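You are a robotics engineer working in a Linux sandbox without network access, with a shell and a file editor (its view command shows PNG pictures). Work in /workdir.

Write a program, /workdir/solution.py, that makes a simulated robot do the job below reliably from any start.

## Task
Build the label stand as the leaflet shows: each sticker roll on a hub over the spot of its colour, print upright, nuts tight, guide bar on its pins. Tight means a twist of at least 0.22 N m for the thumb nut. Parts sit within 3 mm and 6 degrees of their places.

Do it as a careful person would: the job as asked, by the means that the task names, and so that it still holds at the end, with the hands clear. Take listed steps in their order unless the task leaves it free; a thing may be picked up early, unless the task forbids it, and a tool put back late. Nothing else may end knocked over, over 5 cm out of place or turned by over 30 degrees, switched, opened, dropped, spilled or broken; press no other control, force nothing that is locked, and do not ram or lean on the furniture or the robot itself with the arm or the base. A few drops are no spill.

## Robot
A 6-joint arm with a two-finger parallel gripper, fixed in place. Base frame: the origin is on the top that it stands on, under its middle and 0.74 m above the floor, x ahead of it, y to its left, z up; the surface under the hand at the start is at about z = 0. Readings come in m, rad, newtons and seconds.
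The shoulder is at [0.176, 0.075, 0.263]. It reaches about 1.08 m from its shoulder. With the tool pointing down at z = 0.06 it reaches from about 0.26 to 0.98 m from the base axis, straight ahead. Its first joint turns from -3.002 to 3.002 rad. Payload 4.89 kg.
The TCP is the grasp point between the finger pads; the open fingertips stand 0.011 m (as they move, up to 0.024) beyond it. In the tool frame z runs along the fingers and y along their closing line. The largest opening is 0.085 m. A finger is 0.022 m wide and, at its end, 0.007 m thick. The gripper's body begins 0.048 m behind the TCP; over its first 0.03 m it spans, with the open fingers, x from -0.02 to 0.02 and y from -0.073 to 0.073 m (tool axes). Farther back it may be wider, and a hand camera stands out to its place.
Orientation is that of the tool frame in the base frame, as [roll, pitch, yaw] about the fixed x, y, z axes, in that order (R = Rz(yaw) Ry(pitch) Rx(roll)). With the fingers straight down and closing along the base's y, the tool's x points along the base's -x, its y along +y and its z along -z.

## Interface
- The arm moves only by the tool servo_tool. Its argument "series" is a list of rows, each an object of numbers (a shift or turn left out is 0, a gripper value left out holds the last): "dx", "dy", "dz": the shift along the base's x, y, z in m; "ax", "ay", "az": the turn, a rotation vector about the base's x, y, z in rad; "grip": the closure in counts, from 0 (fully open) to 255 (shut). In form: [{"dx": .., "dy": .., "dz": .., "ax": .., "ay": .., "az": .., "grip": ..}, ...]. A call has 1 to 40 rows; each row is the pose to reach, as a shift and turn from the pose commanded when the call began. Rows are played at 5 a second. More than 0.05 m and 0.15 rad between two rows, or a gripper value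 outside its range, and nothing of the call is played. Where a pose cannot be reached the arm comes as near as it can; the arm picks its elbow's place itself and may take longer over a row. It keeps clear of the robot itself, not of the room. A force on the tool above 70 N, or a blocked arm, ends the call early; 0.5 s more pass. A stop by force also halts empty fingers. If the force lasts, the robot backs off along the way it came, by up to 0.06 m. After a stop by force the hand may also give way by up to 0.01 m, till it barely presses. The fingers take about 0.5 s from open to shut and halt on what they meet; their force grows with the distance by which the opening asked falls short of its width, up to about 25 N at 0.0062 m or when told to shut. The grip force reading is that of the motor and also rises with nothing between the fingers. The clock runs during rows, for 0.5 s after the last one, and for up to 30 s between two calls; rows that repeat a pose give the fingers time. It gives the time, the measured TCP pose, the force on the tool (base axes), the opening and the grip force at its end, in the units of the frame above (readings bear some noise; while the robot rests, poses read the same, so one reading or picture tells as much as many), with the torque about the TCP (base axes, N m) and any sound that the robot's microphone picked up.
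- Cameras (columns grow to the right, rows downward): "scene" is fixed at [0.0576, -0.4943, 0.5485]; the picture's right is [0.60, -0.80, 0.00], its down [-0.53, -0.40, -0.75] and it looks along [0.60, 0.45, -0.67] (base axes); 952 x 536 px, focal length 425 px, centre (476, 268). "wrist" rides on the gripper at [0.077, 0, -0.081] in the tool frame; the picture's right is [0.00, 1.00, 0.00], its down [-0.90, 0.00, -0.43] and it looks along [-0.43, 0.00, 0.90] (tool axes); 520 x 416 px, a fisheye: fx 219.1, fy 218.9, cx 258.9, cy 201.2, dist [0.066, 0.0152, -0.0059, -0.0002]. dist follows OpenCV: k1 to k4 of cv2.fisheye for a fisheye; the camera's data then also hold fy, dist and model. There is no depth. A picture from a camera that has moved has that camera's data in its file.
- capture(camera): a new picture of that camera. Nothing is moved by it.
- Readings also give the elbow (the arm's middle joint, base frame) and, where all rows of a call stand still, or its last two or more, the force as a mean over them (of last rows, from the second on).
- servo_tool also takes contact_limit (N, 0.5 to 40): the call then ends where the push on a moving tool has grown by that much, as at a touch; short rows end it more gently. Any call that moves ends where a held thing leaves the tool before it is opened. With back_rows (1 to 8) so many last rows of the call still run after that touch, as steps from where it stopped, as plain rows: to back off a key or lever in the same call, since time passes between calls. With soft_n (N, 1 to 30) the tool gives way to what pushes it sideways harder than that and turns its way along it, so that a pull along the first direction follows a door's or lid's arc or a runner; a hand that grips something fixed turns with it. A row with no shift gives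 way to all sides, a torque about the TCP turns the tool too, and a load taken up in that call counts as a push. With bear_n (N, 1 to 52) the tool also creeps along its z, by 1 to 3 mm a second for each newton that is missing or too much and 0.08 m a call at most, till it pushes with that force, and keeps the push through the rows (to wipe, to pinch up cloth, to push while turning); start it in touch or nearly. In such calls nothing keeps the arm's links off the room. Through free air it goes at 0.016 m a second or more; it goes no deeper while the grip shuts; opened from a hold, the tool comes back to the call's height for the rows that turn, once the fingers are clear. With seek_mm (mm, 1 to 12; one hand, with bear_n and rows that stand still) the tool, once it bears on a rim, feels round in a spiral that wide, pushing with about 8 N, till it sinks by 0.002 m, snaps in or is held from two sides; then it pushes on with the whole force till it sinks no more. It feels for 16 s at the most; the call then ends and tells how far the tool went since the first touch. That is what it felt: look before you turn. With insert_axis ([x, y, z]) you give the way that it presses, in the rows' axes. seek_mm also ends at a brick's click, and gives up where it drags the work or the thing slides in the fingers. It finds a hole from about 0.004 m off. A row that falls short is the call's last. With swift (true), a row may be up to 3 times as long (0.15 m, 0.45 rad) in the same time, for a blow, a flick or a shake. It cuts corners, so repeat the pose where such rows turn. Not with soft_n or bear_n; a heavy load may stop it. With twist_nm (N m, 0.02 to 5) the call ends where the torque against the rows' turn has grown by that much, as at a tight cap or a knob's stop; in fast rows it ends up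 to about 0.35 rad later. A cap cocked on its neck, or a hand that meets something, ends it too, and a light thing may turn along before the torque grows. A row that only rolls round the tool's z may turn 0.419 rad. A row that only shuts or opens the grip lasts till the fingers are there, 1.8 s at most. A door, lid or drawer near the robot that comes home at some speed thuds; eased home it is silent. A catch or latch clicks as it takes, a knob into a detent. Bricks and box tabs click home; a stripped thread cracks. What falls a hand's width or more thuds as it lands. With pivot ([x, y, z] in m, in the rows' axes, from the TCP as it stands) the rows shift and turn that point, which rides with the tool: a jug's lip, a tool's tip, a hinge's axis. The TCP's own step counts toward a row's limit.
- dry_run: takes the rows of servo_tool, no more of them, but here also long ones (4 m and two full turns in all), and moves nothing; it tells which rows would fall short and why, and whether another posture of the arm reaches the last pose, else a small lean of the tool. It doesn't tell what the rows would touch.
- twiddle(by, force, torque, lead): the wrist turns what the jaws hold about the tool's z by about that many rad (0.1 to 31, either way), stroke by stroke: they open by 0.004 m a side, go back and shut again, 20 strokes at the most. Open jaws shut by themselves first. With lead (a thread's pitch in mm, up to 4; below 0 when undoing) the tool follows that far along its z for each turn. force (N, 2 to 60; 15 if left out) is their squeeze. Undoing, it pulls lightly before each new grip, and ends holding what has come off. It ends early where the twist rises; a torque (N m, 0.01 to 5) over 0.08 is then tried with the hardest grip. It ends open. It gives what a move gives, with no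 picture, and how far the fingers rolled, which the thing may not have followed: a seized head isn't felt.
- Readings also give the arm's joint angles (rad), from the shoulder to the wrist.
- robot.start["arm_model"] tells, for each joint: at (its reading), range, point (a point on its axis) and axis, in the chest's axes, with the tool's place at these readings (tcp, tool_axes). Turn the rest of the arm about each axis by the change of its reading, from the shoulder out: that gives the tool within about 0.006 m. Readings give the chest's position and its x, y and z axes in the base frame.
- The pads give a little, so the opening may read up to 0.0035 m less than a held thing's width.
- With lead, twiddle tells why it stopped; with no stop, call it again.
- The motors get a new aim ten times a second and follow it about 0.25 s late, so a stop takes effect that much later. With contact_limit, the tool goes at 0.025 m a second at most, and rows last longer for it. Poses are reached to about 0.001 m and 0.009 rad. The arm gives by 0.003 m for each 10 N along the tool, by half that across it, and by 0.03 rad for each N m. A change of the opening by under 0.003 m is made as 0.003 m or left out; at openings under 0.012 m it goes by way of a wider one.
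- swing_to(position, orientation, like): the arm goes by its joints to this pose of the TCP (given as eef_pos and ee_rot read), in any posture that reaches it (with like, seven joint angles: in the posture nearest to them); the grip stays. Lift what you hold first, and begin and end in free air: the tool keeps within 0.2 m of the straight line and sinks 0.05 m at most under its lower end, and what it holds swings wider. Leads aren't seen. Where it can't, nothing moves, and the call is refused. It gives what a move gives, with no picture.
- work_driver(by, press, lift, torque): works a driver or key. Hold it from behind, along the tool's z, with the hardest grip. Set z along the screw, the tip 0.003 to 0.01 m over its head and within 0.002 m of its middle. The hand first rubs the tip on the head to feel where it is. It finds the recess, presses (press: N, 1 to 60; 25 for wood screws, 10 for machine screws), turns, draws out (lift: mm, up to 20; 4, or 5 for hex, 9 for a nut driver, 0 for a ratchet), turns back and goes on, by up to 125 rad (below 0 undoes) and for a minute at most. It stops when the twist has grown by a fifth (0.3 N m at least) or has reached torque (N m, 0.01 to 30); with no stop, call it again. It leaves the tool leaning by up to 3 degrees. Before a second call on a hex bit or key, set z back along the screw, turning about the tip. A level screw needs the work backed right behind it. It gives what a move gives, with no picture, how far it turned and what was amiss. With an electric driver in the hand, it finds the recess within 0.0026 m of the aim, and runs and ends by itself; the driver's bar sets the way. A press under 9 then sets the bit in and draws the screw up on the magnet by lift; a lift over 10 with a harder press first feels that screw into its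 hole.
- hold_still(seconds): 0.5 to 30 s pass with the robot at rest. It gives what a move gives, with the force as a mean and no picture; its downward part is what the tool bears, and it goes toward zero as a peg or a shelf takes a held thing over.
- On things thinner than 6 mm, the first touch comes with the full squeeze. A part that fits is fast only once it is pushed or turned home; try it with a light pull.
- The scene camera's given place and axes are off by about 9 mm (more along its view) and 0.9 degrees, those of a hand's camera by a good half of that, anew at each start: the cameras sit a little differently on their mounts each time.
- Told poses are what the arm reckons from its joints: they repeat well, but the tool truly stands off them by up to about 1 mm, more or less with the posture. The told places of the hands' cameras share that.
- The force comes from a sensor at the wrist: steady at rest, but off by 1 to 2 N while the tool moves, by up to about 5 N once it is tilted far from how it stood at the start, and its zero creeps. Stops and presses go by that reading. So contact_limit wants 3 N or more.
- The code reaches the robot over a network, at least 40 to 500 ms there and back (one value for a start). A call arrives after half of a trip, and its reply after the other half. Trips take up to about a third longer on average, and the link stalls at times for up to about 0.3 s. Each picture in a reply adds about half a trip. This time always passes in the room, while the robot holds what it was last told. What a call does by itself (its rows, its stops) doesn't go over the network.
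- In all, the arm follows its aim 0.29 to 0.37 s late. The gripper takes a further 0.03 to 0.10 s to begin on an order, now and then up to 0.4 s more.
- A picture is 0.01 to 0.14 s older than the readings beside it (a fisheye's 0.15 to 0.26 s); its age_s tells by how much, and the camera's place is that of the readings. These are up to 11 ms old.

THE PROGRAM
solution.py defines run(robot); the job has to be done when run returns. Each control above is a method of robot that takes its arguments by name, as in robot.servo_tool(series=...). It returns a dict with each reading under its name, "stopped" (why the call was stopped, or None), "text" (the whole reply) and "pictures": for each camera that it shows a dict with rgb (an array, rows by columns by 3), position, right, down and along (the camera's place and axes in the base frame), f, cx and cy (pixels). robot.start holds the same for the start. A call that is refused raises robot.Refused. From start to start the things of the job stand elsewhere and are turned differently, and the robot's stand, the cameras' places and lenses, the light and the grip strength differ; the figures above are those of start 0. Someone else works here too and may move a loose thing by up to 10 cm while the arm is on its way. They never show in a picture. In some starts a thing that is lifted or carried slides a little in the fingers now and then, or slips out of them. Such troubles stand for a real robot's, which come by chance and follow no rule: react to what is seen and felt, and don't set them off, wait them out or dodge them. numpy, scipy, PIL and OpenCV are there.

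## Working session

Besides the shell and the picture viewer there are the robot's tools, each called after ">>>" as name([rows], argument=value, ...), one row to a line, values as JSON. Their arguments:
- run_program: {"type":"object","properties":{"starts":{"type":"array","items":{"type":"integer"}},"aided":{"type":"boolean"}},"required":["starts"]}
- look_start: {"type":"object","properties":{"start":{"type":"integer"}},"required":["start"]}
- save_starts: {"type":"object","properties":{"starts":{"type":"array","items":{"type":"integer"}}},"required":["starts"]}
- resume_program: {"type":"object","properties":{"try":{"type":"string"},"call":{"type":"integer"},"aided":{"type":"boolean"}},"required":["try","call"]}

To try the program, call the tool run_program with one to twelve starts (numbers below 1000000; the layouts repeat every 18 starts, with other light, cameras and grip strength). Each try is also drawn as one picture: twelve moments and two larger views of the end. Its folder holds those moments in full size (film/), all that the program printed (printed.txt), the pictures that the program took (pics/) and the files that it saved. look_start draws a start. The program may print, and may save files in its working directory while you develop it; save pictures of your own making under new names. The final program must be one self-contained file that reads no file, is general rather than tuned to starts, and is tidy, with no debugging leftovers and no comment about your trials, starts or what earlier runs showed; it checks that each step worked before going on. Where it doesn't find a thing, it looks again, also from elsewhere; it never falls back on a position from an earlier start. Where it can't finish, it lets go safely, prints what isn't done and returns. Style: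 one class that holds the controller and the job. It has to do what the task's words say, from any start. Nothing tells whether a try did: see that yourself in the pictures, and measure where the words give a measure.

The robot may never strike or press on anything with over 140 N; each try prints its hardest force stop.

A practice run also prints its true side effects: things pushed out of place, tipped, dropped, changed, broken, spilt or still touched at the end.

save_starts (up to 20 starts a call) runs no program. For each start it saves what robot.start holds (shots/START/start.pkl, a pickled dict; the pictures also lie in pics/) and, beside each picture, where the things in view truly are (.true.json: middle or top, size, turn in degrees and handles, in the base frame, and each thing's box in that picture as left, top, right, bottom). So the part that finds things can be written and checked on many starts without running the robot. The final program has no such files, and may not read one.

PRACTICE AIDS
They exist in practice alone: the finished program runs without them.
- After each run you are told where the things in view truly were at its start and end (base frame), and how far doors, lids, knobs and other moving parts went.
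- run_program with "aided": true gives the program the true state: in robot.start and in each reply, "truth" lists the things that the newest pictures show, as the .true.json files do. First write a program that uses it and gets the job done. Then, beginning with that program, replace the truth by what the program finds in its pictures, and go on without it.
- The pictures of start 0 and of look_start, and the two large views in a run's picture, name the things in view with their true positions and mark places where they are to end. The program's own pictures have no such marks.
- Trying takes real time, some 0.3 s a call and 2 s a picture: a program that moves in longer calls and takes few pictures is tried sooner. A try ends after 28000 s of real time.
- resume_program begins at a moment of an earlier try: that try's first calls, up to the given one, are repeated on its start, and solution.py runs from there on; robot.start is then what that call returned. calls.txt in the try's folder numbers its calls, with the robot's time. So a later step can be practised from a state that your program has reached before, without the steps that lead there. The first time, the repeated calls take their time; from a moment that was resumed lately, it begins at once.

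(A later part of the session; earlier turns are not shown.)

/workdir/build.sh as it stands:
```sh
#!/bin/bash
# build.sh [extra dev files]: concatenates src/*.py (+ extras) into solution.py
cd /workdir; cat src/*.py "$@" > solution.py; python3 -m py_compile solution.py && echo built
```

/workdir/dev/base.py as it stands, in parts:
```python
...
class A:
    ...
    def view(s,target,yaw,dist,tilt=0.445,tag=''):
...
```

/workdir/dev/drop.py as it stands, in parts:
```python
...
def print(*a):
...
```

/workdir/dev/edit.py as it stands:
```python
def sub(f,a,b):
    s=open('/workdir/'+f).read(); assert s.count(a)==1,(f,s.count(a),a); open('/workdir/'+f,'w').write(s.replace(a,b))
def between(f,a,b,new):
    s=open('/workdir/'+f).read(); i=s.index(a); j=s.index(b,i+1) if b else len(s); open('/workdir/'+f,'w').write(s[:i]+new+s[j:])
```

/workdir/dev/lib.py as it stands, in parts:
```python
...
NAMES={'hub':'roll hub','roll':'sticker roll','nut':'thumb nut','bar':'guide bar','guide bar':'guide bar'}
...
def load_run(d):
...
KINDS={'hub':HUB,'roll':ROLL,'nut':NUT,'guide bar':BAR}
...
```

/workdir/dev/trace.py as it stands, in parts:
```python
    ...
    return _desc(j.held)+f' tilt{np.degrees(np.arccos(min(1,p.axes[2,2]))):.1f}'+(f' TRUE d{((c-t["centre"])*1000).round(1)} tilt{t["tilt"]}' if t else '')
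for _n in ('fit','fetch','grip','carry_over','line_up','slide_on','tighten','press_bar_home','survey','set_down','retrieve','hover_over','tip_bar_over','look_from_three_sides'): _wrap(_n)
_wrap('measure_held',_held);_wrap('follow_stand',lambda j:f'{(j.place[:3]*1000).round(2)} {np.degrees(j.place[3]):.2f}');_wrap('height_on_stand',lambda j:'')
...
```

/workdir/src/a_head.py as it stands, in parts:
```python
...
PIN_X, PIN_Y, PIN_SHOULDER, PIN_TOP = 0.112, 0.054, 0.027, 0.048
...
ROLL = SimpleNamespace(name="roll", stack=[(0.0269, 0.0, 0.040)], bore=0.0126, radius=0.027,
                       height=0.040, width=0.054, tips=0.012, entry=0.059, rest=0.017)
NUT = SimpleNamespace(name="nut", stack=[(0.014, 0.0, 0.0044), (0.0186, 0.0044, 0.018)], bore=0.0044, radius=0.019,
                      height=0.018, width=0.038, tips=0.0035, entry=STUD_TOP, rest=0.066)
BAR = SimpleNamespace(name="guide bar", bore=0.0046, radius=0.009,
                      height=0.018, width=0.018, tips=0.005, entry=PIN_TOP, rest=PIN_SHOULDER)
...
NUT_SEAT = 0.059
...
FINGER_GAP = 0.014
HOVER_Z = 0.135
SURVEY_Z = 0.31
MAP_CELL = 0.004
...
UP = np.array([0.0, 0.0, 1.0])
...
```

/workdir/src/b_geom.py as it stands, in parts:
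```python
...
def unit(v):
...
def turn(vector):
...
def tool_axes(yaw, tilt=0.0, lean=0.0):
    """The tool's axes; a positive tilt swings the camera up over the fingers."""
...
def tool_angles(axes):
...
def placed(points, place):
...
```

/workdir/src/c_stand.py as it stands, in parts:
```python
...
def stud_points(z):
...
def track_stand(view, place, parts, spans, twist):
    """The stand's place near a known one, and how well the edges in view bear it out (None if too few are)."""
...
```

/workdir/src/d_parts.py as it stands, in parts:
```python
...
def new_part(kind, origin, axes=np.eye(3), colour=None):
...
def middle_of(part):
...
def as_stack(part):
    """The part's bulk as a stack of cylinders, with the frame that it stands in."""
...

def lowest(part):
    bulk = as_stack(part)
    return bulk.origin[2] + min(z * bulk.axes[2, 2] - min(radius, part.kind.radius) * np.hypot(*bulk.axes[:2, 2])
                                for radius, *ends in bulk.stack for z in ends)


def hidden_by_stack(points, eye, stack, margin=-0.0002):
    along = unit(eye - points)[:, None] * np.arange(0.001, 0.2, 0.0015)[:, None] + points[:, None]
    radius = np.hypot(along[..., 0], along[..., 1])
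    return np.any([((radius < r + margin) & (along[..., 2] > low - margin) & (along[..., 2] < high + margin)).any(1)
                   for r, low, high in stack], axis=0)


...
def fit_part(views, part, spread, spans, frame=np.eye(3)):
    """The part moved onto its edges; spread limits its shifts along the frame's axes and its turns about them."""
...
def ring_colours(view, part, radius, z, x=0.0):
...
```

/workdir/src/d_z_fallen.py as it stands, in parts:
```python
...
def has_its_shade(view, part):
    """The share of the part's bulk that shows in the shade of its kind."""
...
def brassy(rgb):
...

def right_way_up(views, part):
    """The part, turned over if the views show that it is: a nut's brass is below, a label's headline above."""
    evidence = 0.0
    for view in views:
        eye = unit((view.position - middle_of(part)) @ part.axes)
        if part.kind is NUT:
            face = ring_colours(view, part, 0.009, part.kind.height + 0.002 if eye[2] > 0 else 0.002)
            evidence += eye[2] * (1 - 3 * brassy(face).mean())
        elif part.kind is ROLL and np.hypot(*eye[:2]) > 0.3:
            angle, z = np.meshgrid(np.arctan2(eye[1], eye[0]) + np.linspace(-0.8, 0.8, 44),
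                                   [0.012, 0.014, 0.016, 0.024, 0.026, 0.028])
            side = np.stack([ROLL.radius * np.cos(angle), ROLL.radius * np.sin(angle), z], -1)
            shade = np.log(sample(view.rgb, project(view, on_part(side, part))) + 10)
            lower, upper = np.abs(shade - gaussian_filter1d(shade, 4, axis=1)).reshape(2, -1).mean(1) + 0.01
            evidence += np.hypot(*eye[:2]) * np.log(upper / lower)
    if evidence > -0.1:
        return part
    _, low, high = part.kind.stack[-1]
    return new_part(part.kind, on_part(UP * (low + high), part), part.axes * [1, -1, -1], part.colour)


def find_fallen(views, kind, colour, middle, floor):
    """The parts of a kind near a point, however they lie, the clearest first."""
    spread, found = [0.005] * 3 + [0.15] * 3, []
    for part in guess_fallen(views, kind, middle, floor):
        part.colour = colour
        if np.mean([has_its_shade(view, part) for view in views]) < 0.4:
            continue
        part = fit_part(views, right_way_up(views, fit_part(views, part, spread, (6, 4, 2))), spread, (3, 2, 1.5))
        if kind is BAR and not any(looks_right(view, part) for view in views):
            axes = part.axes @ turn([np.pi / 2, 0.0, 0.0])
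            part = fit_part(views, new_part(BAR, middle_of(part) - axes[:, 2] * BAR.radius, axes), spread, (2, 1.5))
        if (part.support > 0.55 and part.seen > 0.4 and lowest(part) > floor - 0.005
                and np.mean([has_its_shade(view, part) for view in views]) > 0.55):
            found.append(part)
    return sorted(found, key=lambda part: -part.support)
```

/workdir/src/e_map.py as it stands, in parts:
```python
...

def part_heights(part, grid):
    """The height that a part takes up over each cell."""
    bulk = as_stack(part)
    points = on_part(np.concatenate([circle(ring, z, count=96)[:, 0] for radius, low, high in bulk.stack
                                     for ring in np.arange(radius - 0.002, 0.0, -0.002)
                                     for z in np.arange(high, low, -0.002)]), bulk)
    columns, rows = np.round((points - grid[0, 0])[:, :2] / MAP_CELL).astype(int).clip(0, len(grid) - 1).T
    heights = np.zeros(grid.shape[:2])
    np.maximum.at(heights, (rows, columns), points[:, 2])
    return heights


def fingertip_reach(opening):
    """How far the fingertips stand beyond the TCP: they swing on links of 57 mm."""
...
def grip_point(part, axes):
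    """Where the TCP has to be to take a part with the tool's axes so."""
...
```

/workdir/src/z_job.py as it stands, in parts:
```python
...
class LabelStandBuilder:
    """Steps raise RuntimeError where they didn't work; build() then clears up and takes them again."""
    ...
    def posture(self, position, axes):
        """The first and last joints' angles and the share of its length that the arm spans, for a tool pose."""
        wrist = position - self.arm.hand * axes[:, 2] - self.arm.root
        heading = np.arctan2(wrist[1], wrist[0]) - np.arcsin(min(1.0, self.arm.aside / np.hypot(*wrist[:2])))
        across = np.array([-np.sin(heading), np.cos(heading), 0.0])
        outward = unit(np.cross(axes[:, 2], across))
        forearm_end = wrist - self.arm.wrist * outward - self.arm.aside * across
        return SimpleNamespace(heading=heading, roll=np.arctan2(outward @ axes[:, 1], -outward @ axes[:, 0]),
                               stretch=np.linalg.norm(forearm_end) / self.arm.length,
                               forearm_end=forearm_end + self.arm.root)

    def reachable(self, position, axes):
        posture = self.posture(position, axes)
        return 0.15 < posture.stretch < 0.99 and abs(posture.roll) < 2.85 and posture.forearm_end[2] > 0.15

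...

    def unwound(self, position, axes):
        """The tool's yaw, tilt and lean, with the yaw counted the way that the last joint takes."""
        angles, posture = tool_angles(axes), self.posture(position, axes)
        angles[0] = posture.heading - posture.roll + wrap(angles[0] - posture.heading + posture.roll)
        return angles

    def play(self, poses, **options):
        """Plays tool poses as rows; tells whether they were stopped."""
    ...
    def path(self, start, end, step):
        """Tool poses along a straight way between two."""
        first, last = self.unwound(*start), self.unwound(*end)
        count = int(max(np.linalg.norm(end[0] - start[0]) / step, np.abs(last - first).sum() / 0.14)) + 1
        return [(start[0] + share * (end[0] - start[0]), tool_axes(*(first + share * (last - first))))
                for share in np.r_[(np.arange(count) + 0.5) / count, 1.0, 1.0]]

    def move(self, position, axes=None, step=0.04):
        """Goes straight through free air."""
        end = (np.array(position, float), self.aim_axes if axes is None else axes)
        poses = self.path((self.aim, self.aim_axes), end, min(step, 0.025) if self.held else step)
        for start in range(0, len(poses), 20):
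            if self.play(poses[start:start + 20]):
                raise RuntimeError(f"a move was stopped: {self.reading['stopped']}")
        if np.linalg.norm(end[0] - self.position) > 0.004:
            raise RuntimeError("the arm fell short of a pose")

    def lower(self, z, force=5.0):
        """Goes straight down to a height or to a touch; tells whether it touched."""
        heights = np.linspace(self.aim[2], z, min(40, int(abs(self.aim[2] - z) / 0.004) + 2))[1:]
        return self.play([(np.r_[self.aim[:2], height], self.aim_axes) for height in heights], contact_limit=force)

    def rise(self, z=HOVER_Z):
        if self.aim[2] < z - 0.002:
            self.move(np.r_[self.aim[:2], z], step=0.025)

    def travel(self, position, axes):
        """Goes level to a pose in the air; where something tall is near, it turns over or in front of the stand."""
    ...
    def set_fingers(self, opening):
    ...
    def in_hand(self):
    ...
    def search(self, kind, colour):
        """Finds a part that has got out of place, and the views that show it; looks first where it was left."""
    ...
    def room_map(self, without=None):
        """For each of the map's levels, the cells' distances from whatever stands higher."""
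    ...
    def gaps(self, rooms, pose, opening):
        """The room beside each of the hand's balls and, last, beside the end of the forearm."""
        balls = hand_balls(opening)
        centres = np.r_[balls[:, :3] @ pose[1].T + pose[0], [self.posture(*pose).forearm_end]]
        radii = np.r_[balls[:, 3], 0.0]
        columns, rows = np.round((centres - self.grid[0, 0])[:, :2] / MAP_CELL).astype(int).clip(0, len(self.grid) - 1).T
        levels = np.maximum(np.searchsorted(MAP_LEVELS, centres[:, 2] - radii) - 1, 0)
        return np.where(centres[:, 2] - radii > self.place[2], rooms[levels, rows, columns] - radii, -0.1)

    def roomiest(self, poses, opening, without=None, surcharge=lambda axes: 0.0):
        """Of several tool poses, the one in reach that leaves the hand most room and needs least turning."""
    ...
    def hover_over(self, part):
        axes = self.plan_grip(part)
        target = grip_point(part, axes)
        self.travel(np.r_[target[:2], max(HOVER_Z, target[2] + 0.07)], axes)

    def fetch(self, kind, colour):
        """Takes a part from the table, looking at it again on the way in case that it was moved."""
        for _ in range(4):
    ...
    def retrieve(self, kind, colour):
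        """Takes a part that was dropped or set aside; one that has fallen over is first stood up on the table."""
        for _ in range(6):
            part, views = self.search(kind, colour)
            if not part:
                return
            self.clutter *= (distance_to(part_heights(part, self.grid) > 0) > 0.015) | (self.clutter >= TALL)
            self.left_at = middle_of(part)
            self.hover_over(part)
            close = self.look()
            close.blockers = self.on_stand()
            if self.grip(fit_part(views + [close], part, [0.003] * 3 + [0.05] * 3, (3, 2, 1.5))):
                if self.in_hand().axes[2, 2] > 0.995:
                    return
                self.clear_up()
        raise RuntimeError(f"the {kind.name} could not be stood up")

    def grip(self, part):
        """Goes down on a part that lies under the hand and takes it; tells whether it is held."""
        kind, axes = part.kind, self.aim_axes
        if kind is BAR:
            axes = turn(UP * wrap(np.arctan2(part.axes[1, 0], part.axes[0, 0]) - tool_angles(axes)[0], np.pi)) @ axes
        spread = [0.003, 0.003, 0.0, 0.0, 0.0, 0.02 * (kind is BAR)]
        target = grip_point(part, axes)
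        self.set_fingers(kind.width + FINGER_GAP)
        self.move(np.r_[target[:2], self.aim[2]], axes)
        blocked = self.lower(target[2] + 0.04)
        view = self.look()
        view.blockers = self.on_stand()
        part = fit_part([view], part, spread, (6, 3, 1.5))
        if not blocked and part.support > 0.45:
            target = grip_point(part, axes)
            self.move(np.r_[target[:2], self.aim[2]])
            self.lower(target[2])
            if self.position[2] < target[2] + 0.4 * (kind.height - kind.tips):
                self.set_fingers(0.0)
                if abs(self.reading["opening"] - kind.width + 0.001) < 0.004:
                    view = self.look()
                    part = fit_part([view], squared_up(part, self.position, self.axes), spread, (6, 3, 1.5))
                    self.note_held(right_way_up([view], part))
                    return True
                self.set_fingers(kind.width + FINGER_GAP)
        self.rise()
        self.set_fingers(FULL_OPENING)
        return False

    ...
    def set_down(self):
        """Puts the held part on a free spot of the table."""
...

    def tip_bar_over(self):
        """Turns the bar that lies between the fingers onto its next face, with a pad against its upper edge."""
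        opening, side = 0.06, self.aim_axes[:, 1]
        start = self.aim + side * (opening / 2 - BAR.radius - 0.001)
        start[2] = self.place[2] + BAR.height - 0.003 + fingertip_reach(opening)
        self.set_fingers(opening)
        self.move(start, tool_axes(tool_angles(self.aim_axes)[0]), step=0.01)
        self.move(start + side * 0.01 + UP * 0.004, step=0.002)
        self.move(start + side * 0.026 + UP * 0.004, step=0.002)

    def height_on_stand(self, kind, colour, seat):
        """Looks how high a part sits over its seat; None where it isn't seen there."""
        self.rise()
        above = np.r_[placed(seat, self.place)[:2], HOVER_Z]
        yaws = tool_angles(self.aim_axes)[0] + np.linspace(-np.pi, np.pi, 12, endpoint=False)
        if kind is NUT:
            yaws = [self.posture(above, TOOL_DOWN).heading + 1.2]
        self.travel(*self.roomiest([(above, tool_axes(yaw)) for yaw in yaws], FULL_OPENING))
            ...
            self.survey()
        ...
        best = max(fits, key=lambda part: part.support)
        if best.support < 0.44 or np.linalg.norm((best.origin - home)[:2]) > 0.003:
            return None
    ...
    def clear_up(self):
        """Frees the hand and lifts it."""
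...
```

```bash
cd /workdir && cp -r src dev/src_v2 && python3 - <<'E'
exec(open('dev/edit.py').read())
J='src/z_job.py'
sub(J,'''        return SimpleNamespace(heading=heading, roll=np.arctan2(outward @ axes[:, 1], -outward @ axes[:, 0]),
                               stretch=np.linalg.norm(forearm_end) / self.arm.length,
                               forearm_end=forearm_end + self.arm.root)
''','''        stretch = np.linalg.norm(forearm_end) / self.arm.length
        return SimpleNamespace(heading=heading, roll=np.arctan2(outward @ axes[:, 1], -outward @ axes[:, 0]),
                               stretch=stretch, cramped=stretch < 0.215 or np.hypot(*wrist[:2]) < 1.5 * self.arm.aside,
                               forearm_end=forearm_end + self.arm.root)
''')
between(J,'        return 0.15 < posture.stretch','    def unwound','''        return posture.stretch < 0.99 and not posture.cramped and abs(posture.roll) < 2.85 and posture.forearm_end[2] > 0.15

    def within_reach(self, position, axes, stretch=0.98):
        """The point nearest to this one, towards or away from the robot, that the arm gets to."""
        position = np.array(position, float)
        for _ in range(150):
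            posture = self.posture(position, axes)
            if posture.stretch < stretch and not posture.cramped:
                break
            position[:2] += (0.004 if posture.cramped else -0.004) * unit((position - self.arm.root)[:2])
        return position

''')
between(J,'        return [(start[0] + share','    def move','''        poses = [(start[0] + share * (end[0] - start[0]), tool_axes(*(first + share * (last - first))))
                 for share in (np.arange(count) + 0.5) / count]
        if min(start[0][2], end[0][2]) > HOVER_Z - 0.02:
            poses = [(self.within_reach(position, axes, 0.993), axes) for position, axes in poses]
        return poses + [end, end]

''')
between(J,'    def lower(','    def rise','''    def feel_to(self, position):
        """Goes straight to a point or to a touch; tells whether it touched."""
        points = np.linspace(self.aim, position, min(40, int(np.linalg.norm(position - self.aim) / 0.004) + 2))
        return self.play([(point, self.aim_axes) for point in points[1:]], contact_limit=5.0)

    def lower(self, z):
        return self.feel_to(np.r_[self.aim[:2], z])

''')
sub(J,'''        target = grip_point(part, axes)
        self.travel(np.r_[target[:2], max(HOVER_Z, target[2] + 0.07)], axes)''','''        before = grip_point(part, axes) - APPROACH * axes[:, 2]
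        self.travel(np.r_[before[:2], max(HOVER_Z, before[2] + 0.03)], axes)''')
sub(J,'''        target = grip_point(part, axes)
        self.set_fingers(kind.width + FINGER_GAP)
        self.move(np.r_[target[:2], self.aim[2]], axes)
        blocked = self.lower(target[2] + 0.04)
''','''        before = grip_point(part, axes) - APPROACH * axes[:, 2]
        self.set_fingers(kind.width + FINGER_GAP)
        self.move(np.r_[before[:2], self.aim[2]], axes)
        blocked = self.lower(before[2])
''')
sub(J,'''            self.move(np.r_[target[:2], self.aim[2]])
            self.lower(target[2])
''','''            self.move(target - APPROACH * axes[:, 2])
            self.feel_to(target)
''')
sub('src/a_head.py','HOVER_Z =','APPROACH = 0.04\nHOVER_Z =')
sub(J,'''            if self.grip(fit_part(views + [close], part, [0.003] * 3 + [0.05] * 3, (3, 2, 1.5))):
                if self.in_hand().axes[2, 2] > 0.995:
                    return
                self.clear_up()
        raise RuntimeError(f"the {kind.name} could not be stood up")
''','''            part = fit_part(views + [close], part, [0.003] * 3 + [0.05] * 3, (3, 2, 1.5))
            if not self.grip(part):
                self.nudge(part)
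            elif self.in_hand().axes[2, 2] > 0.995:
                return
            self.clear_up()
        raise RuntimeError(f"the {kind.name} could not be stood up")

    def nudge(self, part):
        """Pushes a part that the fingers didn't get round a little way into the open, with their flat side."""
        middle, room = middle_of(part), self.room_map()[1]

        def crowding(axes):
            ahead = middle + np.outer([0.02, 0.04, 0.06], axes[:, 1])
            return -100 * np.minimum(room[cells_of(ahead, self.grid)], 0.05).sum()

        poses = [(middle - (extent(part, -axes[:, 1]) + 0.012) * axes[:, 1] + UP * (fingertip_reach(0.0) - 0.005), axes)
                 for axes in map(tool_axes, np.linspace(0, 2 * np.pi, 24, endpoint=False))]
        start, axes = self.roomiest(poses, 0.0, surcharge=crowding)
        self.set_fingers(0.0)
        self.travel(np.r_[start[:2], HOVER_Z], axes)
        if self.lower(start[2]):
            self.move(self.aim + UP * 0.003)
        self.feel_to(self.aim + 0.04 * axes[:, 1])
        self.left_at = middle + 0.03 * axes[:, 1]
        self.move(self.aim - 0.004 * axes[:, 1])
''')
between(J,'    def tip_bar_over','    def height_on_stand','''    def tip_bar_over(self):
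        """Rolls the bar that lies between the fingers onto its next face, with a pad high on its flank."""
        opening, height, axes = 0.06, BAR.height - 0.004, tool_axes(tool_angles(self.aim_axes)[0])
        edge = np.r_[self.aim[:2], self.place[2] + fingertip_reach(opening)] + (opening / 2 + BAR.radius) * axes[:, 1]
        arc = [edge + (height * np.sin(angle) - BAR.width * np.cos(angle) + 0.002) * axes[:, 1]
               + (height * np.cos(angle) + BAR.width * np.sin(angle)) * UP for angle in np.linspace(0.0, 1.2, 16)]
        self.set_fingers(opening)
        self.move(arc[0] - 0.005 * axes[:, 1], axes, step=0.01)
        self.move(arc[0], step=0.002)
        self.play([(point, axes) for point in arc])

''')
sub(J,'''        columns, rows = np.round((centres - self.grid[0, 0])[:, :2] / MAP_CELL).astype(int).clip(0, len(self.grid) - 1).T
''','''        rows, columns = cells_of(centres, self.grid)
''')
M='src/e_map.py'
sub(M,'''    columns, rows = np.round((points - grid[0, 0])[:, :2] / MAP_CELL).astype(int).clip(0, len(grid) - 1).T
    heights = np.zeros(grid.shape[:2])
    np.maximum.at(heights, (rows, columns), points[:, 2])''','''    heights = np.zeros(grid.shape[:2])
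    np.maximum.at(heights, cells_of(points, grid), points[:, 2])''')
sub(M,'def part_heights','''def cells_of(points, grid):
    """The rows and columns of the map's cells under the points."""
    return tuple(np.round((points - grid[0, 0])[:, 1::-1] / MAP_CELL).astype(int).clip(0, len(grid) - 1).T)


def part_heights''')
between('src/d_parts.py','def lowest','def hidden_by_stack','''def extent(part, direction):
    """How far the part reaches from its middle in a direction."""
    bulk = as_stack(part)
    *across, along = direction @ bulk.axes
    return (bulk.origin - middle_of(part)) @ direction + max(
        z * along + min(radius, part.kind.radius) * np.hypot(*across) for radius, *ends in bulk.stack for z in ends)


def lowest(part):
    return middle_of(part)[2] - extent(part, -UP)


''')
E
grep -n "force=\|\.lower(" src/z_job.py; grep -n "def edge_support" -B1 -A22 src/b_geom.py
```

```text
458:        if self.lower(start[2]):
473:        blocked = self.lower(before[2])
520:            self.lower(position[2])
530:            self.lower(self.aim[2] + aim - self.in_hand().origin[2])
545:        self.lower(self.aim[2] + spot[2] - 0.01 - lowest(self.in_hand()))
590:        if self.lower(target[2]):
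593:            self.reading = self.robot.twiddle(by=6 * np.pi, force=15, torque=NUT_TORQUE, lead=NUT_PITCH_MM)
608:            if not self.lower(top[2] - 0.005) or abs(self.position[2] - top[2]) > 0.0025:
657:                self.lower(fingertip_reach(0.0))
158-
159:def edge_support(view, outline):
160-    """The share of an outline's visible points that lie on an edge of their direction, and the visible share."""
161-    edge = find_edges(view, outline, 1.25)
162-    across, along = (np.linalg.norm(sample(view.smooth, edge.pixel + step) - sample(view.smooth, edge.pixel - step), axis=1)
163-                     for step in (edge.normal, edge.normal[:, ::-1] * [1, -1]))
164-    hits = (edge.weight > 0.15) & (across > 2.5 * along)
165-    return hits.sum() / max(edge.seen.sum(), 1), edge.seen.mean()
166-
167-
```

```bash
cd /workdir && python3 - <<'E'
exec(open('dev/edit.py').read())
F='src/d_z_fallen.py';J='src/z_job.py'
sub(F,'''def right_way_up(views''','''def brass_in_sight(view, nut):
    """The share of the nut's underside that shows as brass."""
    facing = unit(view.position - nut.origin) @ nut.axes[:, 2] < -0.15
    return facing * brassy(ring_colours(view, nut, 0.009, 0.0)).mean()


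def right_way_up(views''')
sub(F,'''        if (part.support > 0.55 and part.seen''','''        if kind is NUT:     # half of a tipped nut's rims are dark on dark, so its brass counts as well
            part.support += 0.15 * max(brass_in_sight(view, part) for view in views)
        if (part.support > 0.55 and part.seen''')
sub(J,'''        if best.support < 0.44 or np.linalg.norm((best.origin - home)[:2]) > 0.003:''','''        if best.support < 0.44 or has_its_shade(view, best) < 0.4 or np.linalg.norm((best.origin - home)[:2]) > 0.003:''')
sub('dev/trace.py',"'tip_bar_over',","'tip_bar_over','nudge',")
E
cat > dev/t21.py <<'E'
# replay of the on-stand check: support and shade for present/absent parts
exec(open('/workdir/dev/lib.py').read())
from multiprocessing import Pool
def one(run):
    D,V=load_run(run);L=open(f'/workdir/runs/{run}/log.txt').read().split('\n');R=[]
    for l in L:
        if l.startswith('> fit'): w=l[6:].split();kind=KINDS[' '.join(w[:-1])];idx=int(w[-1])
        if 'capture pic' in l: k=int(l.split('pic')[1])
        if l.startswith('= height_on'):
            v=V[k];place=v.p['place']
            home=placed(np.array([0,PIN_Y,kind.rest]) if kind is BAR else stud_points(NUT_SEAT if kind is NUT else kind.rest)[idx],place)
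            K=[new_part(KINDS[n],o,a,c) for n,o,a,c,loose in v.p['known'] if not loose]
            place,_=track_stand(v,place,K,(5,2.5,1.5),0.01)
            home=placed(np.array([0,PIN_Y,kind.rest]) if kind is BAR else stud_points(NUT_SEAT if kind is NUT else kind.rest)[idx],place)
            if kind is BAR: v.blockers=[p for p in K if p.kind is not BAR]
            col=('green','yellow','red')[idx] if kind is ROLL else None
            b=max([fit_part([v],new_part(kind,home+UP*r,turn(UP*place[3]),col),[0.0003,0.0003,0.004,0,0,0],(4,2,1.5)) for r in (0,.006)],key=lambda p:p.support)
            there=any(t['name']==NAMES[kind.name] and np.linalg.norm(t['centre']-home-UP*kind.height/2)<0.01 for t in v.p['truth'])
            R.append((kind.name,there,round(b.support,2),round(float(has_its_shade(v,b)),2),run,k))
    return R
runs=[os.path.basename(d) for p in sys.argv[1:] for d in glob.glob('/workdir/runs/'+p)]
R=sum(Pool(4).map(one,runs),[])
for n in KINDS:
    P=[r for r in R if r[0]==n and r[1]];A=[r for r in R if r[0]==n and not r[1]]
    print(n,len(P),'min support',[r[2:] for r in sorted(P,key=lambda r:r[2])[:3]],'min shade',[r[2:] for r in sorted(P,key=lambda r:r[3])[:3]])
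    print('   absent',len(A),[(float(r[2]),r[3]) for r in sorted(A,key=lambda r:-r[2])[:8]])
E
nproc; python3 dev/t21.py '011_*' '012_*' | sed 's/np.float64//g'
```

```text
2
Still running in the background as job /tmp/bash_jobs.1000/93ccc402f570 (pid 4542).
```

```bash
ps aux --sort=-%cpu | head -6 | cut -c1-150; free -g; cat /tmp/bash_jobs.1000/93ccc402f570/stderr | tail -5
```

```text
USER       PID %CPU %MEM    VSZ   RSS TTY      STAT START   TIME COMMAND
root        51  2.6  0.0      0     0 ?        S    Jan02   6:50 [kswapd0]
               total        used        free      shared  buff/cache   available
Mem:               3           1           1           0           0           2
Swap:              0           0           0
```

```bash
kill -- -$(cat /tmp/bash_jobs.1000/93ccc402f570/pid); cd /workdir && sed -i 's/Pool(4).map(one,runs)/map(one,runs)/' dev/t21.py && timeout 550 python3 dev/t21.py '011_start7' '012_*' | sed 's/np.float64//g'; df -h /workdir | tail -1
```

```text
hub 39 min support [((0.68), 1.0, '011_start7', 30), ((0.7), 1.0, '011_start7', 52), ((0.72), 1.0, '012_start22', 23)] min shade [((0.8), 0.96, '012_start16', 23), ((0.75), 0.98, '012_start20', 16), ((0.68), 1.0, '011_start7', 30)]
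   absent 4 [(0.24, 0.11), (0.2, 0.39), (0.19, 0.2), (0.19, 0.14)]
roll 39 min support [((0.52), 1.0, '012_start16', 51), ((0.57), 1.0, '012_start15', 37), ((0.58), 1.0, '011_start7', 66)] min shade [((0.58), 1.0, '011_start7', 66), ((0.75), 1.0, '011_start7', 87), ((0.63), 1.0, '011_start7', 94)]
   absent 4 [(0.27, 0.34), (0.24, 0.11), (0.24, 0.06), (0.21, 0.14)]
nut 76 min support [((0.65), 1.0, '012_start10', 74), ((0.67), 1.0, '012_start14', 82), ((0.68), 1.0, '012_start10', 81)] min shade [((0.74), 1.0, '011_start7', 109), ((0.69), 1.0, '011_start7', 110), ((0.82), 1.0, '011_start7', 117)]
   absent 8 [(0.25, 0.05), (0.24, 0.23), (0.23, 0.21), (0.23, 0.04), (0.2, 0.2), (0.19, 0.0), (0.18, 0.04), (0.17, 0.16)]
guide bar 12 min support [((0.85), 1.0, '012_start11', 89), ((0.85), 1.0, '012_start17', 82), ((0.87), 1.0, '012_start13', 82)] min shade [((0.91), 1.0, '012_start10', 97), ((0.9), 1.0, '012_start14', 106), ((0.94), 1.0, '012_start22', 88)]
   absent 1 [(0.32, 0.91)]
/dev/vda        252G  5.2G   76G   7% /
```

```bash
cd /workdir && python3 - <<'E'
exec(open('dev/edit.py').read())
sub('src/z_job.py','best.support < 0.44 or has_its_shade(view, best) < 0.4','best.support < 0.4 or has_its_shade(view, best) < 0.6')
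E
cat > dev/quick.py <<'E'

# development only: skips the tightening and lays the bar on its side once
_hos=LabelStandBuilder.height_on_stand
def _fake(self,point): self._fake=True
def _hos2(self,*a):
    if getattr(self,'_fake',False): self._fake=False;return 0.0
    return _hos(self,*a)
LabelStandBuilder.tighten=_fake;LabelStandBuilder.height_on_stand=_hos2
_fetch=LabelStandBuilder.fetch
def _fetch2(self,kind,colour):
    _fetch(self,kind,colour)
    if kind is BAR and not getattr(self,'_tipped',False):
        self._tipped=True;self.set_down();self.tip_bar_over();raise RuntimeError('test drop')
LabelStandBuilder.fetch=_fetch2
E
cat > dev/story.py <<'E'
import sys,re,glob
for d in sorted(glob.glob('/workdir/runs/'+sys.argv[1])):
    out=[];last=None
    for n,l in enumerate(open(d+'/log.txt')):
        if 'capture pic' in l: pic=l.split('pic')[1].strip()
        if l.startswith('DROP'): out.append(f'\n  L{n} DROP '+l.split()[1])
        elif l.startswith('!! fit') and 'test drop' not in l: out.append(f'\n  L{n} !'+l[7:].strip()[:60])
        elif l.startswith('!! set_down'): out.append('!sd:'+l[12:].strip()[:30])
        elif l.startswith('= search'):
            m=re.search(r'o\[(.*?)\] z\[(.*?)\] s([\d.]+)',l)
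            import math
            out.append(f'[p{pic} z{float(m[1].split()[2]):.0f} t{math.degrees(math.acos(max(-1,min(1,float(m[2].split()[2]))))):.0f} s{m[3]}]' if m else f'[p{pic} none]')
        elif l.startswith(('> nudge','> set_down','> tip_bar','> survey')): out.append(l.split()[1])
        elif 'out of reach' in l: out.append(f'OOR(L{n})')
        elif 'seek_mm' in l: out.append('seek')
    print(d.split('/')[-1],' '.join(out)[:int(sys.argv[2]) if len(sys.argv)>2 else 1500])
E
./build.sh dev/trace.py dev/drop.py dev/quick.py; rm -rf runs/00[2-9]*/data.pkl
```

```text
built
```

>>> run_program(starts=[6,7,9,14], aided=true)

```text
start 6: the program ran to its end; ended at 1554 s after 678 calls; force stops 0; side effects: none; picture: runs/014_start6/film.png
truly, at the start (base frame, m): roll hub middle [0.715, -0.209, 0.023], turned 122.0 degrees; sticker roll middle [0.481, -0.011, 0.02], turned 170.0 degrees; roll hub middle [0.723, -0.328, 0.023], turned 92.0 degrees; sticker roll middle [0.292, -0.287, 0.02], turned 48.0 degrees; roll hub middle [0.842, -0.28, 0.023], turned -87.0 degrees; sticker roll middle [0.353, -0.09, 0.02], turned 74.0 degrees; guide bar middle [0.55, -0.381, 0.009], turned 173.0 degrees; thumb nut middle [0.821, -0.094, 0.009], turned 32.0 degrees; thumb nut middle [0.336, -0.38, 0.009], turned -27.0 degrees; thumb nut middle [0.447, -0.153, 0.009], turned 29.0 degrees; battery pack middle [0.185, -0.375, 0.011], turned 176.0 degrees; battery pack middle [0.1, -0.375, 0.011], turned 179.0 degrees; leaflet middle [0.532, -0.536, 0.133], turned 175.0 degrees; leaflet middle [-0.15, -0.564, 0.133], turned -180.0 degrees; handheld scanner middle [0.195, -0.235, 0.011], turned -179.0 degrees; handheld scanner middle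 [0.11, -0.235, 0.011], turned -178.0 degrees
truly, at the end (base frame, m): roll hub middle [0.445, -0.284, 0.036], turned 130.0 degrees; sticker roll middle [0.615, -0.286, 0.037], turned 126.0 degrees; roll hub middle [0.53, -0.284, 0.036], turned 99.0 degrees; sticker roll middle [0.529, -0.285, 0.037], turned 108.0 degrees; roll hub middle [0.615, -0.284, 0.036], turned -84.0 degrees; sticker roll middle [0.445, -0.285, 0.037], turned 106.0 degrees; guide bar middle [0.535, -0.248, 0.024], turned -180.0 degrees; thumb nut middle [0.615, -0.283, 0.075], turned 33.0 degrees; thumb nut middle [0.53, -0.284, 0.075], turned -38.0 degrees; thumb nut middle [0.445, -0.284, 0.075], turned 26.0 degrees; label stand base middle [0.53, -0.27, 0.037], turned -180.0 degrees; leaflet middle [0.532, -0.536, 0.133], turned 175.0 degrees; handheld scanner middle [0.195, -0.235, 0.011], turned -179.0 degrees
While setting a part down, the nut slipped out of the fingers.
Step for the guide bar: the guide bar doesn't lie on its pins' shoulders.
Step for the guide bar: the guide bar doesn't lie on its pins' shoulders.
Step for the guide bar: the guide bar doesn't lie on its pins' shoulders.
Step for the guide bar: the guide bar doesn't lie on its pins' shoulders.
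Not done: guide bar

start 7: the program ran to its end; ended at 3168 s after 1578 calls; force stops 0; side effects: none; picture: runs/014_start7/film.png
truly, at the start (base frame, m): roll hub middle [0.726, -0.353, 0.023], turned 129.0 degrees; sticker roll middle [0.285, -0.136, 0.02], turned 166.0 degrees; roll hub middle [0.866, -0.262, 0.023], turned 97.0 degrees; sticker roll middle [0.294, -0.267, 0.02], turned -173.0 degrees; roll hub middle [0.713, -0.165, 0.023], turned 99.0 degrees; sticker roll middle [0.386, -0.024, 0.02], turned -11.0 degrees; guide bar middle [0.548, -0.351, 0.009], turned 161.0 degrees; thumb nut middle [0.792, -0.258, 0.009], turned 8.0 degrees; thumb nut middle [0.559, -0.039, 0.009], turned -76.0 degrees; thumb nut middle [0.414, -0.096, 0.009], turned -103.0 degrees; label stand base middle [0.53, -0.22, 0.037], turned -180.0 degrees
truly, at the end (base frame, m): roll hub middle [0.53, -0.233, 0.036], turned 122.0 degrees; sticker roll middle [0.615, -0.235, 0.037], turned 77.0 degrees; roll hub middle [0.615, -0.234, 0.036], turned 90.0 degrees; sticker roll middle [0.53, -0.234, 0.037], turned 70.0 degrees; roll hub middle [0.445, -0.233, 0.036], turned -12.0 degrees; sticker roll middle [0.445, -0.232, 0.037], turned -15.0 degrees; guide bar middle [0.815, -0.054, 0.009], turned 179.0 degrees; thumb nut middle [0.615, -0.234, 0.075], turned -18.0 degrees; thumb nut middle [0.53, -0.234, 0.075], turned -75.0 degrees; thumb nut middle [0.445, -0.233, 0.075], turned -116.0 degrees
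Step for the nut: a move was stopped: stopped in row 8: the arm was blocked (hand on something outside); the commanded pose is now the measured one.
While setting a part down, the nut slipped out of the fingers.
Step for the guide bar: the guide bar could not be stood up.
Step for the guide bar: the guide bar could not be stood up.
Step for the guide bar: the guide bar could not be stood up.
While setting a part down, the guide bar slipped out of the fingers.
Step for the guide bar: the guide bar could not be stood up.
Not done: guide bar

start 9: the program ran to its end; ended at 3306 s after 1548 calls; force stops 0; side effects: none; picture: runs/014_start9/film.png
truly, at the start (base frame, m): roll hub middle [0.532, -0.415, 0.023], turned -142.0 degrees; sticker roll middle [0.323, -0.244, 0.02], turned 65.0 degrees; roll hub middle [0.601, 0.004, 0.023], turned 162.0 degrees; sticker roll middle [0.497, -0.101, 0.02], turned 169.0 degrees; roll hub middle [0.817, -0.335, 0.023], turned -118.0 degrees; sticker roll middle [0.316, -0.158, 0.02], turned -169.0 degrees; guide bar middle [0.349, -0.411, 0.009], turned 179.0 degrees; thumb nut middle [0.377, 0.005, 0.009], turned -101.0 degrees; thumb nut middle [0.593, -0.144, 0.009], turned 118.0 degrees; thumb nut middle [0.396, -0.073, 0.009], turned -7.0 degrees
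truly, at the end (base frame, m): roll hub middle [0.53, -0.284, 0.036], turned -142.0 degrees; sticker roll middle [0.615, -0.283, 0.037], turned 53.0 degrees; roll hub middle [0.445, -0.284, 0.036], turned 160.0 degrees; sticker roll middle [0.53, -0.284, 0.037], turned -173.0 degrees; roll hub middle [0.615, -0.284, 0.036], turned 56.0 degrees; sticker roll middle [0.444, -0.284, 0.037], turned -168.0 degrees; guide bar middle [0.529, -0.23, 0.036], turned -180.0 degrees; thumb nut middle [0.445, -0.284, 0.075], turned 148.0 degrees; thumb nut middle [0.615, -0.284, 0.075], turned 42.0 degrees; thumb nut middle [0.53, -0.284, 0.075], turned -80.0 degrees; label stand base middle [0.53, -0.27, 0.037], turned 180.0 degrees; leaflet middle [0.529, -0.572, 0.133], turned -180.0 degrees
Step for the roll: the roll slipped out of the fingers.
Step for the roll: the roll slipped out of the fingers.
While setting a part down, the nut slipped out of the fingers.
While setting a part down, the nut slipped out of the fingers.
While setting a part down, the nut slipped out of the fingers.
While setting a part down, the nut slipped out of the fingers.
Step for the guide bar: the guide bar slipped out of the fingers.
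Step for the guide bar: the guide bar could not be stood up.
Step for the guide bar: the guide bar could not be stood up.
Step for the guide bar: the guide bar could not be stood up.
While setting a part down, the guide bar slipped out of the fingers.
While setting a part down, the guide bar slipped out of the fingers.
The label stand is built.

start 14: the program ran to its end; ended at 1214 s after 467 calls; force stops 0; side effects: none; picture: runs/014_start14/film.png
truly, at the start (base frame, m): roll hub middle [0.784, -0.221, 0.023], turned -91.0 degrees; sticker roll middle [0.312, -0.123, 0.02], turned -167.0 degrees; roll hub middle [0.638, -0.045, 0.023], turned 45.0 degrees; sticker roll middle [0.263, -0.326, 0.02], turned 55.0 degrees; roll hub middle [0.81, -0.331, 0.023], turned 49.0 degrees; sticker roll middle [0.392, 0.021, 0.02], turned -173.0 degrees; guide bar middle [0.539, -0.344, 0.009], turned 21.0 degrees; thumb nut middle [0.556, -0.078, 0.009], turned 67.0 degrees; thumb nut middle [0.388, -0.069, 0.009], turned 151.0 degrees; thumb nut middle [0.272, -0.201, 0.009], turned 133.0 degrees; label stand base middle [0.53, -0.22, 0.037], turned -180.0 degrees
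truly, at the end (base frame, m): roll hub middle [0.53, -0.235, 0.036], turned -92.0 degrees; sticker roll middle [0.312, -0.123, 0.02], turned -167.0 degrees; roll hub middle [0.445, -0.234, 0.036], turned 44.0 degrees; sticker roll middle [0.263, -0.326, 0.02], turned 55.0 degrees; roll hub middle [0.615, -0.233, 0.036], turned 49.0 degrees; sticker roll middle [0.308, -0.19, 0.026], turned 2.0 degrees; guide bar middle [0.539, -0.344, 0.009], turned 21.0 degrees; thumb nut middle [0.556, -0.078, 0.009], turned 67.0 degrees; thumb nut middle [0.388, -0.069, 0.009], turned 151.0 degrees; thumb nut middle [0.265, -0.201, 0.009], turned 137.0 degrees; leaflet middle [0.533, -0.518, 0.133], turned 179.0 degrees; battery pack middle [0.185, -0.325, 0.011], turned 176.0 degrees
Step for the roll: no loose roll is to be seen.
Step for the roll: no loose roll is to be seen.
Step for the roll: a move was stopped: stopped in row 8: the arm was blocked (hand on something outside); the commanded pose is now the measured one.
Step for the roll: a move was stopped: stopped in row 8: the arm was blocked (hand on something outside); the commanded pose is now the measured one.
Step for the roll: a move was stopped: stopped in row 8: the arm was blocked (hand on something outside); the commanded pose is now the measured one.
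Not done: roll, roll, roll, nut, nut, nut, guide bar
```

```bash
cd /workdir && python3 dev/story.py '014_*'
```

```text
014_start14 
  L54 DROP hub [p17 z11 t0 s0.83] survey 
  L243 DROP roll [p88 none] survey survey 
  L390 !no loose roll is to be seen [p135 none] survey survey 
  L528 !no loose roll is to be seen 
  L576 !a move was stopped: stopped in row 8: the arm was blocked (h 
  L624 !a move was stopped: stopped in row 8: the arm was blocked (h 
  L665 !a move was stopped: stopped in row 8: the arm was blocked (h
014_start6 
  L54 DROP hub [p38 z30 t91 s0.59] set_down [p44 z-0 t0 s0.79] 
  L332 DROP roll [p80 z9 t22 s0.87] set_down [p86 z-2 t0 s0.87] 
  L481 DROP nut [p108 z15 t93 s0.64] nudge [p116 z24 t148 s0.92] nudge [p121 z17 t180 s0.91] set_down !sd:the nut slipped out of the fin [p127 z17 t180 s0.98] set_down [p133 z18 t87 s0.59] set_down [p139 z-1 t0 s0.85] seek 
  L723 DROP nut [p154 z-1 t4 s0.71] set_down tip_bar_over [p175 z-1 t0 s0.94] 
  L890 DROP guide 
  L908 !the guide bar doesn't lie on its pins' shoulders 
  L923 !the guide bar doesn't lie on its pins' shoulders 
  L938 !the guide bar doesn't lie on its pins' shoulders 
  L953 !the guide bar doesn't lie on its pins' shoulders
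014_start7 
  L55 DROP hub [p17 z42 t112 s0.72] set_down [p23 z0 t0 s0.79] seek 
  L173 DROP hub [p38 z14 t0 s0.84] 
  L252 DROP hub [p53 z-0 t0 s0.87] 
  L333 DROP roll [p68 z24 t90 s0.64] set_down [p74 z-0 t0 s0.81] 
  L442 DROP roll [p89 z28 t89 s0.66] set_down [p95 z-1 t3 s0.88] 
  L553 DROP roll [p113 z-1 t3 s0.80] set_down [p119 z-0 t3 s0.82] set_down [p125 z40 t177 s0.84] set_down [p131 z25 t90 s0.69] set_down [p137 z-0 t0 s0.80] 
  L763 DROP nut [p155 z31 t89 s0.66] nudge 
  L844 !a move was stopped: stopped in row 8: the arm was blocked (h [p172 z31 t87 s0.56] set_down [p178 z-0 t3 s0.87] seek 
  L991 DROP nut [p200 z24 t154 s0.90] set_down [p206 z19 t85 s0.60] set_down !sd:the nut slipped out of the fin [p212 z18 t180 s0.99] set_down [p218 z19 t89 s0.75] set_down [p224 z-0 t3 s0.87] set_down tip_bar_over [p238 z0 t3 s0.94] 
  L1235 DROP guide [p246 z10 t113 s0.70] nudge [p251 z9 t90 s0.92] set_down tip_bar_over [p257 z9 t89 s0.92] set_down tip_bar_over [p263 z8 t88 s0.89] set_down tip_bar_over [p269 z10 t92 s0.93] set_down tip_bar_over [p275 z9 t91 s0.91] set_down tip_bar_over 
  L1458 !the guide bar could not be stood up [p282 z9 t89 s0.91] set_down tip_bar_over [p288 z8 t89 s0.91] set_down tip_bar_over [p294 z9 t89 s0.93] set_down tip_bar_over [p300 z8 t89 s0.93] set_down tip_bar_over [p306 z8 t88 s0.93] set_down tip_bar_over [p312 z8 t88 s0.93] set_down tip_bar_over 
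  L1678 !the guide bar could not be stood up [p319 z9 t88 s0.92] set_down tip_bar_over [p325 z8 t88 s0.92] s
014_start9 
  L55 DROP hub [p20 z30 t114 s0.68] set_down [p26 z-0 t0 s0.77] 
  L210 DROP hub [p51 z28 t112 s0.65] set_down [p57 z-1 t0 s0.77] 
  L365 !the roll slipped out of the fingers [p78 z-1 t0 s0.89] 
  L402 DROP roll [p116 z28 t93 s0.69] set_down [p122 z-1 t0 s0.85] 
  L585 DROP roll [p140 z41 t115 s0.76] set_down [p146 z-1 t0 s0.85] 
  L663 !the roll slipped out of the fingers [p154 z-1 t0 s0.89] 
  L738 DROP nut [p172 z17 t180 s0.97] set_down !sd:the nut slipped out of the fin [p178 z17 t180 s0.99] set_down !sd:the nut slipped out of the fin [p184 z17 t180 s0.95] set_down [p190 z16 t96 s0.76] set_down [p196 z-1 t0 s0.89] 
  L940 DROP nut [p211 z17 t180 s0.99] set_down !sd:the nut slipped out of the fin [p217 z17 t180 s0.99] set_down !sd:the nut slipped out of the fin [p223 z-0 t0 s0.90] 
  L1080 DROP nut [p238 z22 t157 s0.92] set_down [p244 z18 t91 s0.75] set_down [p250 z-1 t4 s0.89] set_down !sd:the guide bar slipped out of t 
  L1220 !the guide bar slipped out of the fingers [p264 z-0 t3 s0.96] 
  L1258 DROP guide [p272 z8 t89 s0.95] set_down tip_bar_over [p278 z9 t93 s0.93] set_down tip_bar_over [p284 z8 t92 s0.90] set_down tip_bar_over [p290 z9 t92 s0.94] set_down tip_bar_over [p296 z9 t93 s0.93] set_down tip_bar_over [p302 z8 t86 s0.91] set_down tip_bar_over 
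  L1484 !the guide bar could not be stood up [p309 z8 t92 s0.94] set_down tip_bar_over [p315 z9 t93 s0.92] set_down tip_bar_over [p321 z8 t86 s0.93] set_down tip_bar_over [p327 z9 t92 s0.93] set_down tip_bar_over [p33
```

```bash
cd /workdir && sed -n 567,574p runs/014_start14/log.txt | cut -c1-170; echo; sed -n 835,842p runs/014_start7/log.txt | cut -c1-170; echo; grep "= search" runs/014_start7/log.txt | sed -n 9,13p | cut -c1-250; echo; sed -n 757,775p runs/014_start9/log.txt | cut -c1-170; echo; n=$(grep -n "> tip_bar" runs/014_start9/log.txt | head -1 | cut -d: -f1); sed -n "$((n-2)),$((n+6))p" runs/014_start9/log.txt | cut -c1-150; grep "= search" runs/014_start9/log.txt | grep bar | head -4 | cut -c1-200
```

```text
  #396 capture pic158
> look_from_three_sides [ 0.3736 -0.4664  0.0495]
  #397 t1017.6 servo  [ 309.  -372.2  310. ] [-55.8   0.    0. ] F [0.6, 0.4, 0.2] op 0.0853  
  #398 capture pic159
  #399 t1020.2 servo  [ 548.  -476.1  310. ] [-55.8   0.    0. ] F [0.4, 0.4, -0.5] op 0.0853  
  #400 capture pic160
  #401 t1022.3 servo  [ 406.4 -570.6  310.2] [-55.2   0.1   0.4] F [1.8, 0.2, 0.1] op 0.0853 stopped in row 8: the arm was blocked (hand on something outside); the {'the 
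!! look_from_three_sides a move was stopped: stopped in row 8: the arm was blocked (hand on something outside); the commanded pose is now the measured one

  #603 capture pic166
> look_from_three_sides [ 0.4228 -0.4518  0.0685]
  #604 t1205.2 servo  [ 350.5 -363.6  309.8] [-51.    0.3   0. ] F [0.7, -0.7, -0.7] op 0.0852  
  #605 capture pic167
  #606 t1207.8 servo  [ 597.6 -447.7  309.3] [-51.    0.3   0. ] F [0.1, -0.1, -0.2] op 0.0852  
  #607 capture pic168
  #608 t1210.7 servo  [ 445.4 -556.6  308.4] [-50.8   0.3   0.3] F [0.1, -0.4, -0.6] op 0.0852 stopped in row 8: the arm was blocked (hand on something outside); the {'th
!! look_from_three_sides a move was stopped: stopped in row 8: the arm was blocked (hand on something outside); the commanded pose is now the measured one

= search [roll red o[ 601.  -331.5   -0.6] z[ 0.04  -0.005  0.999] s0.80, [, , ]]  TRUE []
= search [roll red o[683.4 -79.5  -0.4] z[ 0.032 -0.012  0.999] s0.82, [, , ]]  TRUE [('roll', [0.684, -0.08, 0.02], 180), (' nut', [0.559, -0.039, 0.009], 0)]
= search [roll red o[694.9 -74.5  39.8] z[-0.04   0.01  -0.999] s0.84, [, , ]]  TRUE [('roll', [0.695, -0.074, 0.02], 180), (' nut', [0.559, -0.039, 0.009], 0)]
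= search [roll red o[705.9 -69.8  25.2] z[-0.962 -0.272 -0.005] s0.69, [, , ]]  TRUE [('roll', [0.686, -0.075, 0.026], 90), (' nut', [0.559, -0.039, 0.009], 0)]
= search [roll red o[688.1 -74.3  -0.3] z[0.021 0.005 1.   ] s0.80, [, , ]]  TRUE [('roll', [0.689, -0.074, 0.02], 0), (' nut', [0.559, -0.039, 0.009], 0)]

  #543 capture pic168
  #544 t1197.5 servo  [ 408.6 -456.6  309.8] [-38.4   0.    0. ] F [0.8, -0.4, -0.1] op 0.0851  
  #545 capture pic169
> look_from_three_sides [ 0.3255 -0.2632  0.0078]
  #546 t1217.6 servo  [ 244.1 -183.9  309.8] [-44.5  -0.3  -0.2] F [0.3, 0.4, -0.5] op 0.0851  
  #547 capture pic170
  #548 t1220.4 servo  [ 499.7 -239.5  310. ] [-44.5  -0.2  -0.2] F [0.6, 0.3, -0.1] op 0.0851  
  #549 capture pic171
  #550 t1223.4 servo  [ 301.8 -438.1  309.9] [-44.5  -0.3  -0.2] F [1.2, 0.1, -0.5] op 0.0851  
  #551 capture pic172
= search [nut  o[ 325.4 -263.2   17.3] z[ 0.008  0.009 -1.   ] s0.97, [, , ]]  TRUE [(' bar', [0.349, -0.411, 0.009], 0), (' nut', [0.325, -0.263, 0.009], 180)]
> hover_over nut  o[ 325.4 -263.2   17.3] z[ 0.008  0.009 -1.   ] s0.97
  #552 t1232.0 servo  [ 340.4 -229.8  310.7] [-114.8  -34.5   -0.1] F [2.8, -1.3, 1.1] op 0.0851  
  #553 t1234.2 servo  [ 340.2 -230.1  135.3] [-114.7  -34.5   -0.1] F [2.2, -0.8, 1.1] op 0.0851  
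  #554 capture pic173
> grip nut  o[ 325.4 -263.2   17.4] z[ 0.006  0.008 -1.   ] s0.85
  #555 t1235.9 servo  [ 340.2 -230.1  135.4] [-114.7  -34.5   -0.1] F [2.3, -0.8, 1.2] op 0.0525  
  #556 t1237.3 servo  [ 340.2 -230.1  135.4] [-114.7  -34.5   -0.1] F [2.2, -0.9, 1.2] op 0.0525  
  #557 t1241.9 servo {'contact_limit': 5.0} [ 340.5 -230.4   60.6] [-114.8  -34.5   -0.1] F [2.3, -1.1, 0.8] op 0.0525  

  #940 t2007.0 servo {'contact_limit': 5.0} [ 750.3 -116.4   26.2] [-0.1  0.1 -0. ] F [1.5, 0.1, -2.9] op 0.0181 stopped in row 34: the force on the t
  #941 t2008.4 servo  [ 749.6 -116.3   25.9] [-0.1  0.1 -0. ] F [1.4, 0.4, -0.3] op 0.0326  
> tip_bar_over
  #942 t2009.8 servo  [ 749.6 -116.3   25.9] [-0.1  0.1 -0. ] F [1.4, 0.3, -0.1] op 0.0596  
  #943 t2011.4 servo  [749.7 -98.7  32.3] [-0.1  0.1 -0. ] F [1.6, 0.2, -0.5] op 0.0596  
  #944 t2013.2 servo  [749.8 -93.4  32.1] [-0.1  0.1 -0. ] F [1.6, -0.9, -0.4] op 0.0596  
  #945 t2017.2 servo  [749.6 -69.1  40.4] [-0.1  0.1 -0. ] F [1.7, -0.4, -0.6] op 0.0596  
  #946 t2019.2 servo  [749.5 -69.  134.5] [-0.1  0.1 -0. ] F [0.6, 0.3, -1.0] op 0.0596  
  #947 t2020.6 servo  [749.5 -69.  134.4] [-0.1  0.1 -0. ] F [0.8, 0.2, -1.1] op 0.0851  
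= search [nut  o[ 325.4 -263.2   17.3] z[ 0.008  0.009 -1.   ] s0.97, [, , ]]  TRUE [(' bar', [0.349, -0.411, 0.009], 0), (' nut', [0.325, -0.263, 0.009], 180)]
= search [guide bar  o[ 759.1 -118.3   -0.5] z[-0.003 -0.033  0.999] s0.96, [, , ]]  TRUE [(' bar', [0.759, -0.119, 0.009], 0)]
= search [guide bar  o[ 509.4 -387.3    7.6] z[ 0.205 -0.979  0.014] s0.95, [, , ]]  TRUE [(' bar', [0.511, -0.396, 0.009], 90), (' nut', [0.445, -0.284, 0.075], 0), (' nut', [0.615, -0.284, 0.075], 0
= search [guide bar  o[ 758.7 -101.4    8.9] z[ 0.001 -0.998 -0.059] s0.93, [, , ]]  TRUE [(' bar', [0.759, -0.111, 0.009], 90)]
```

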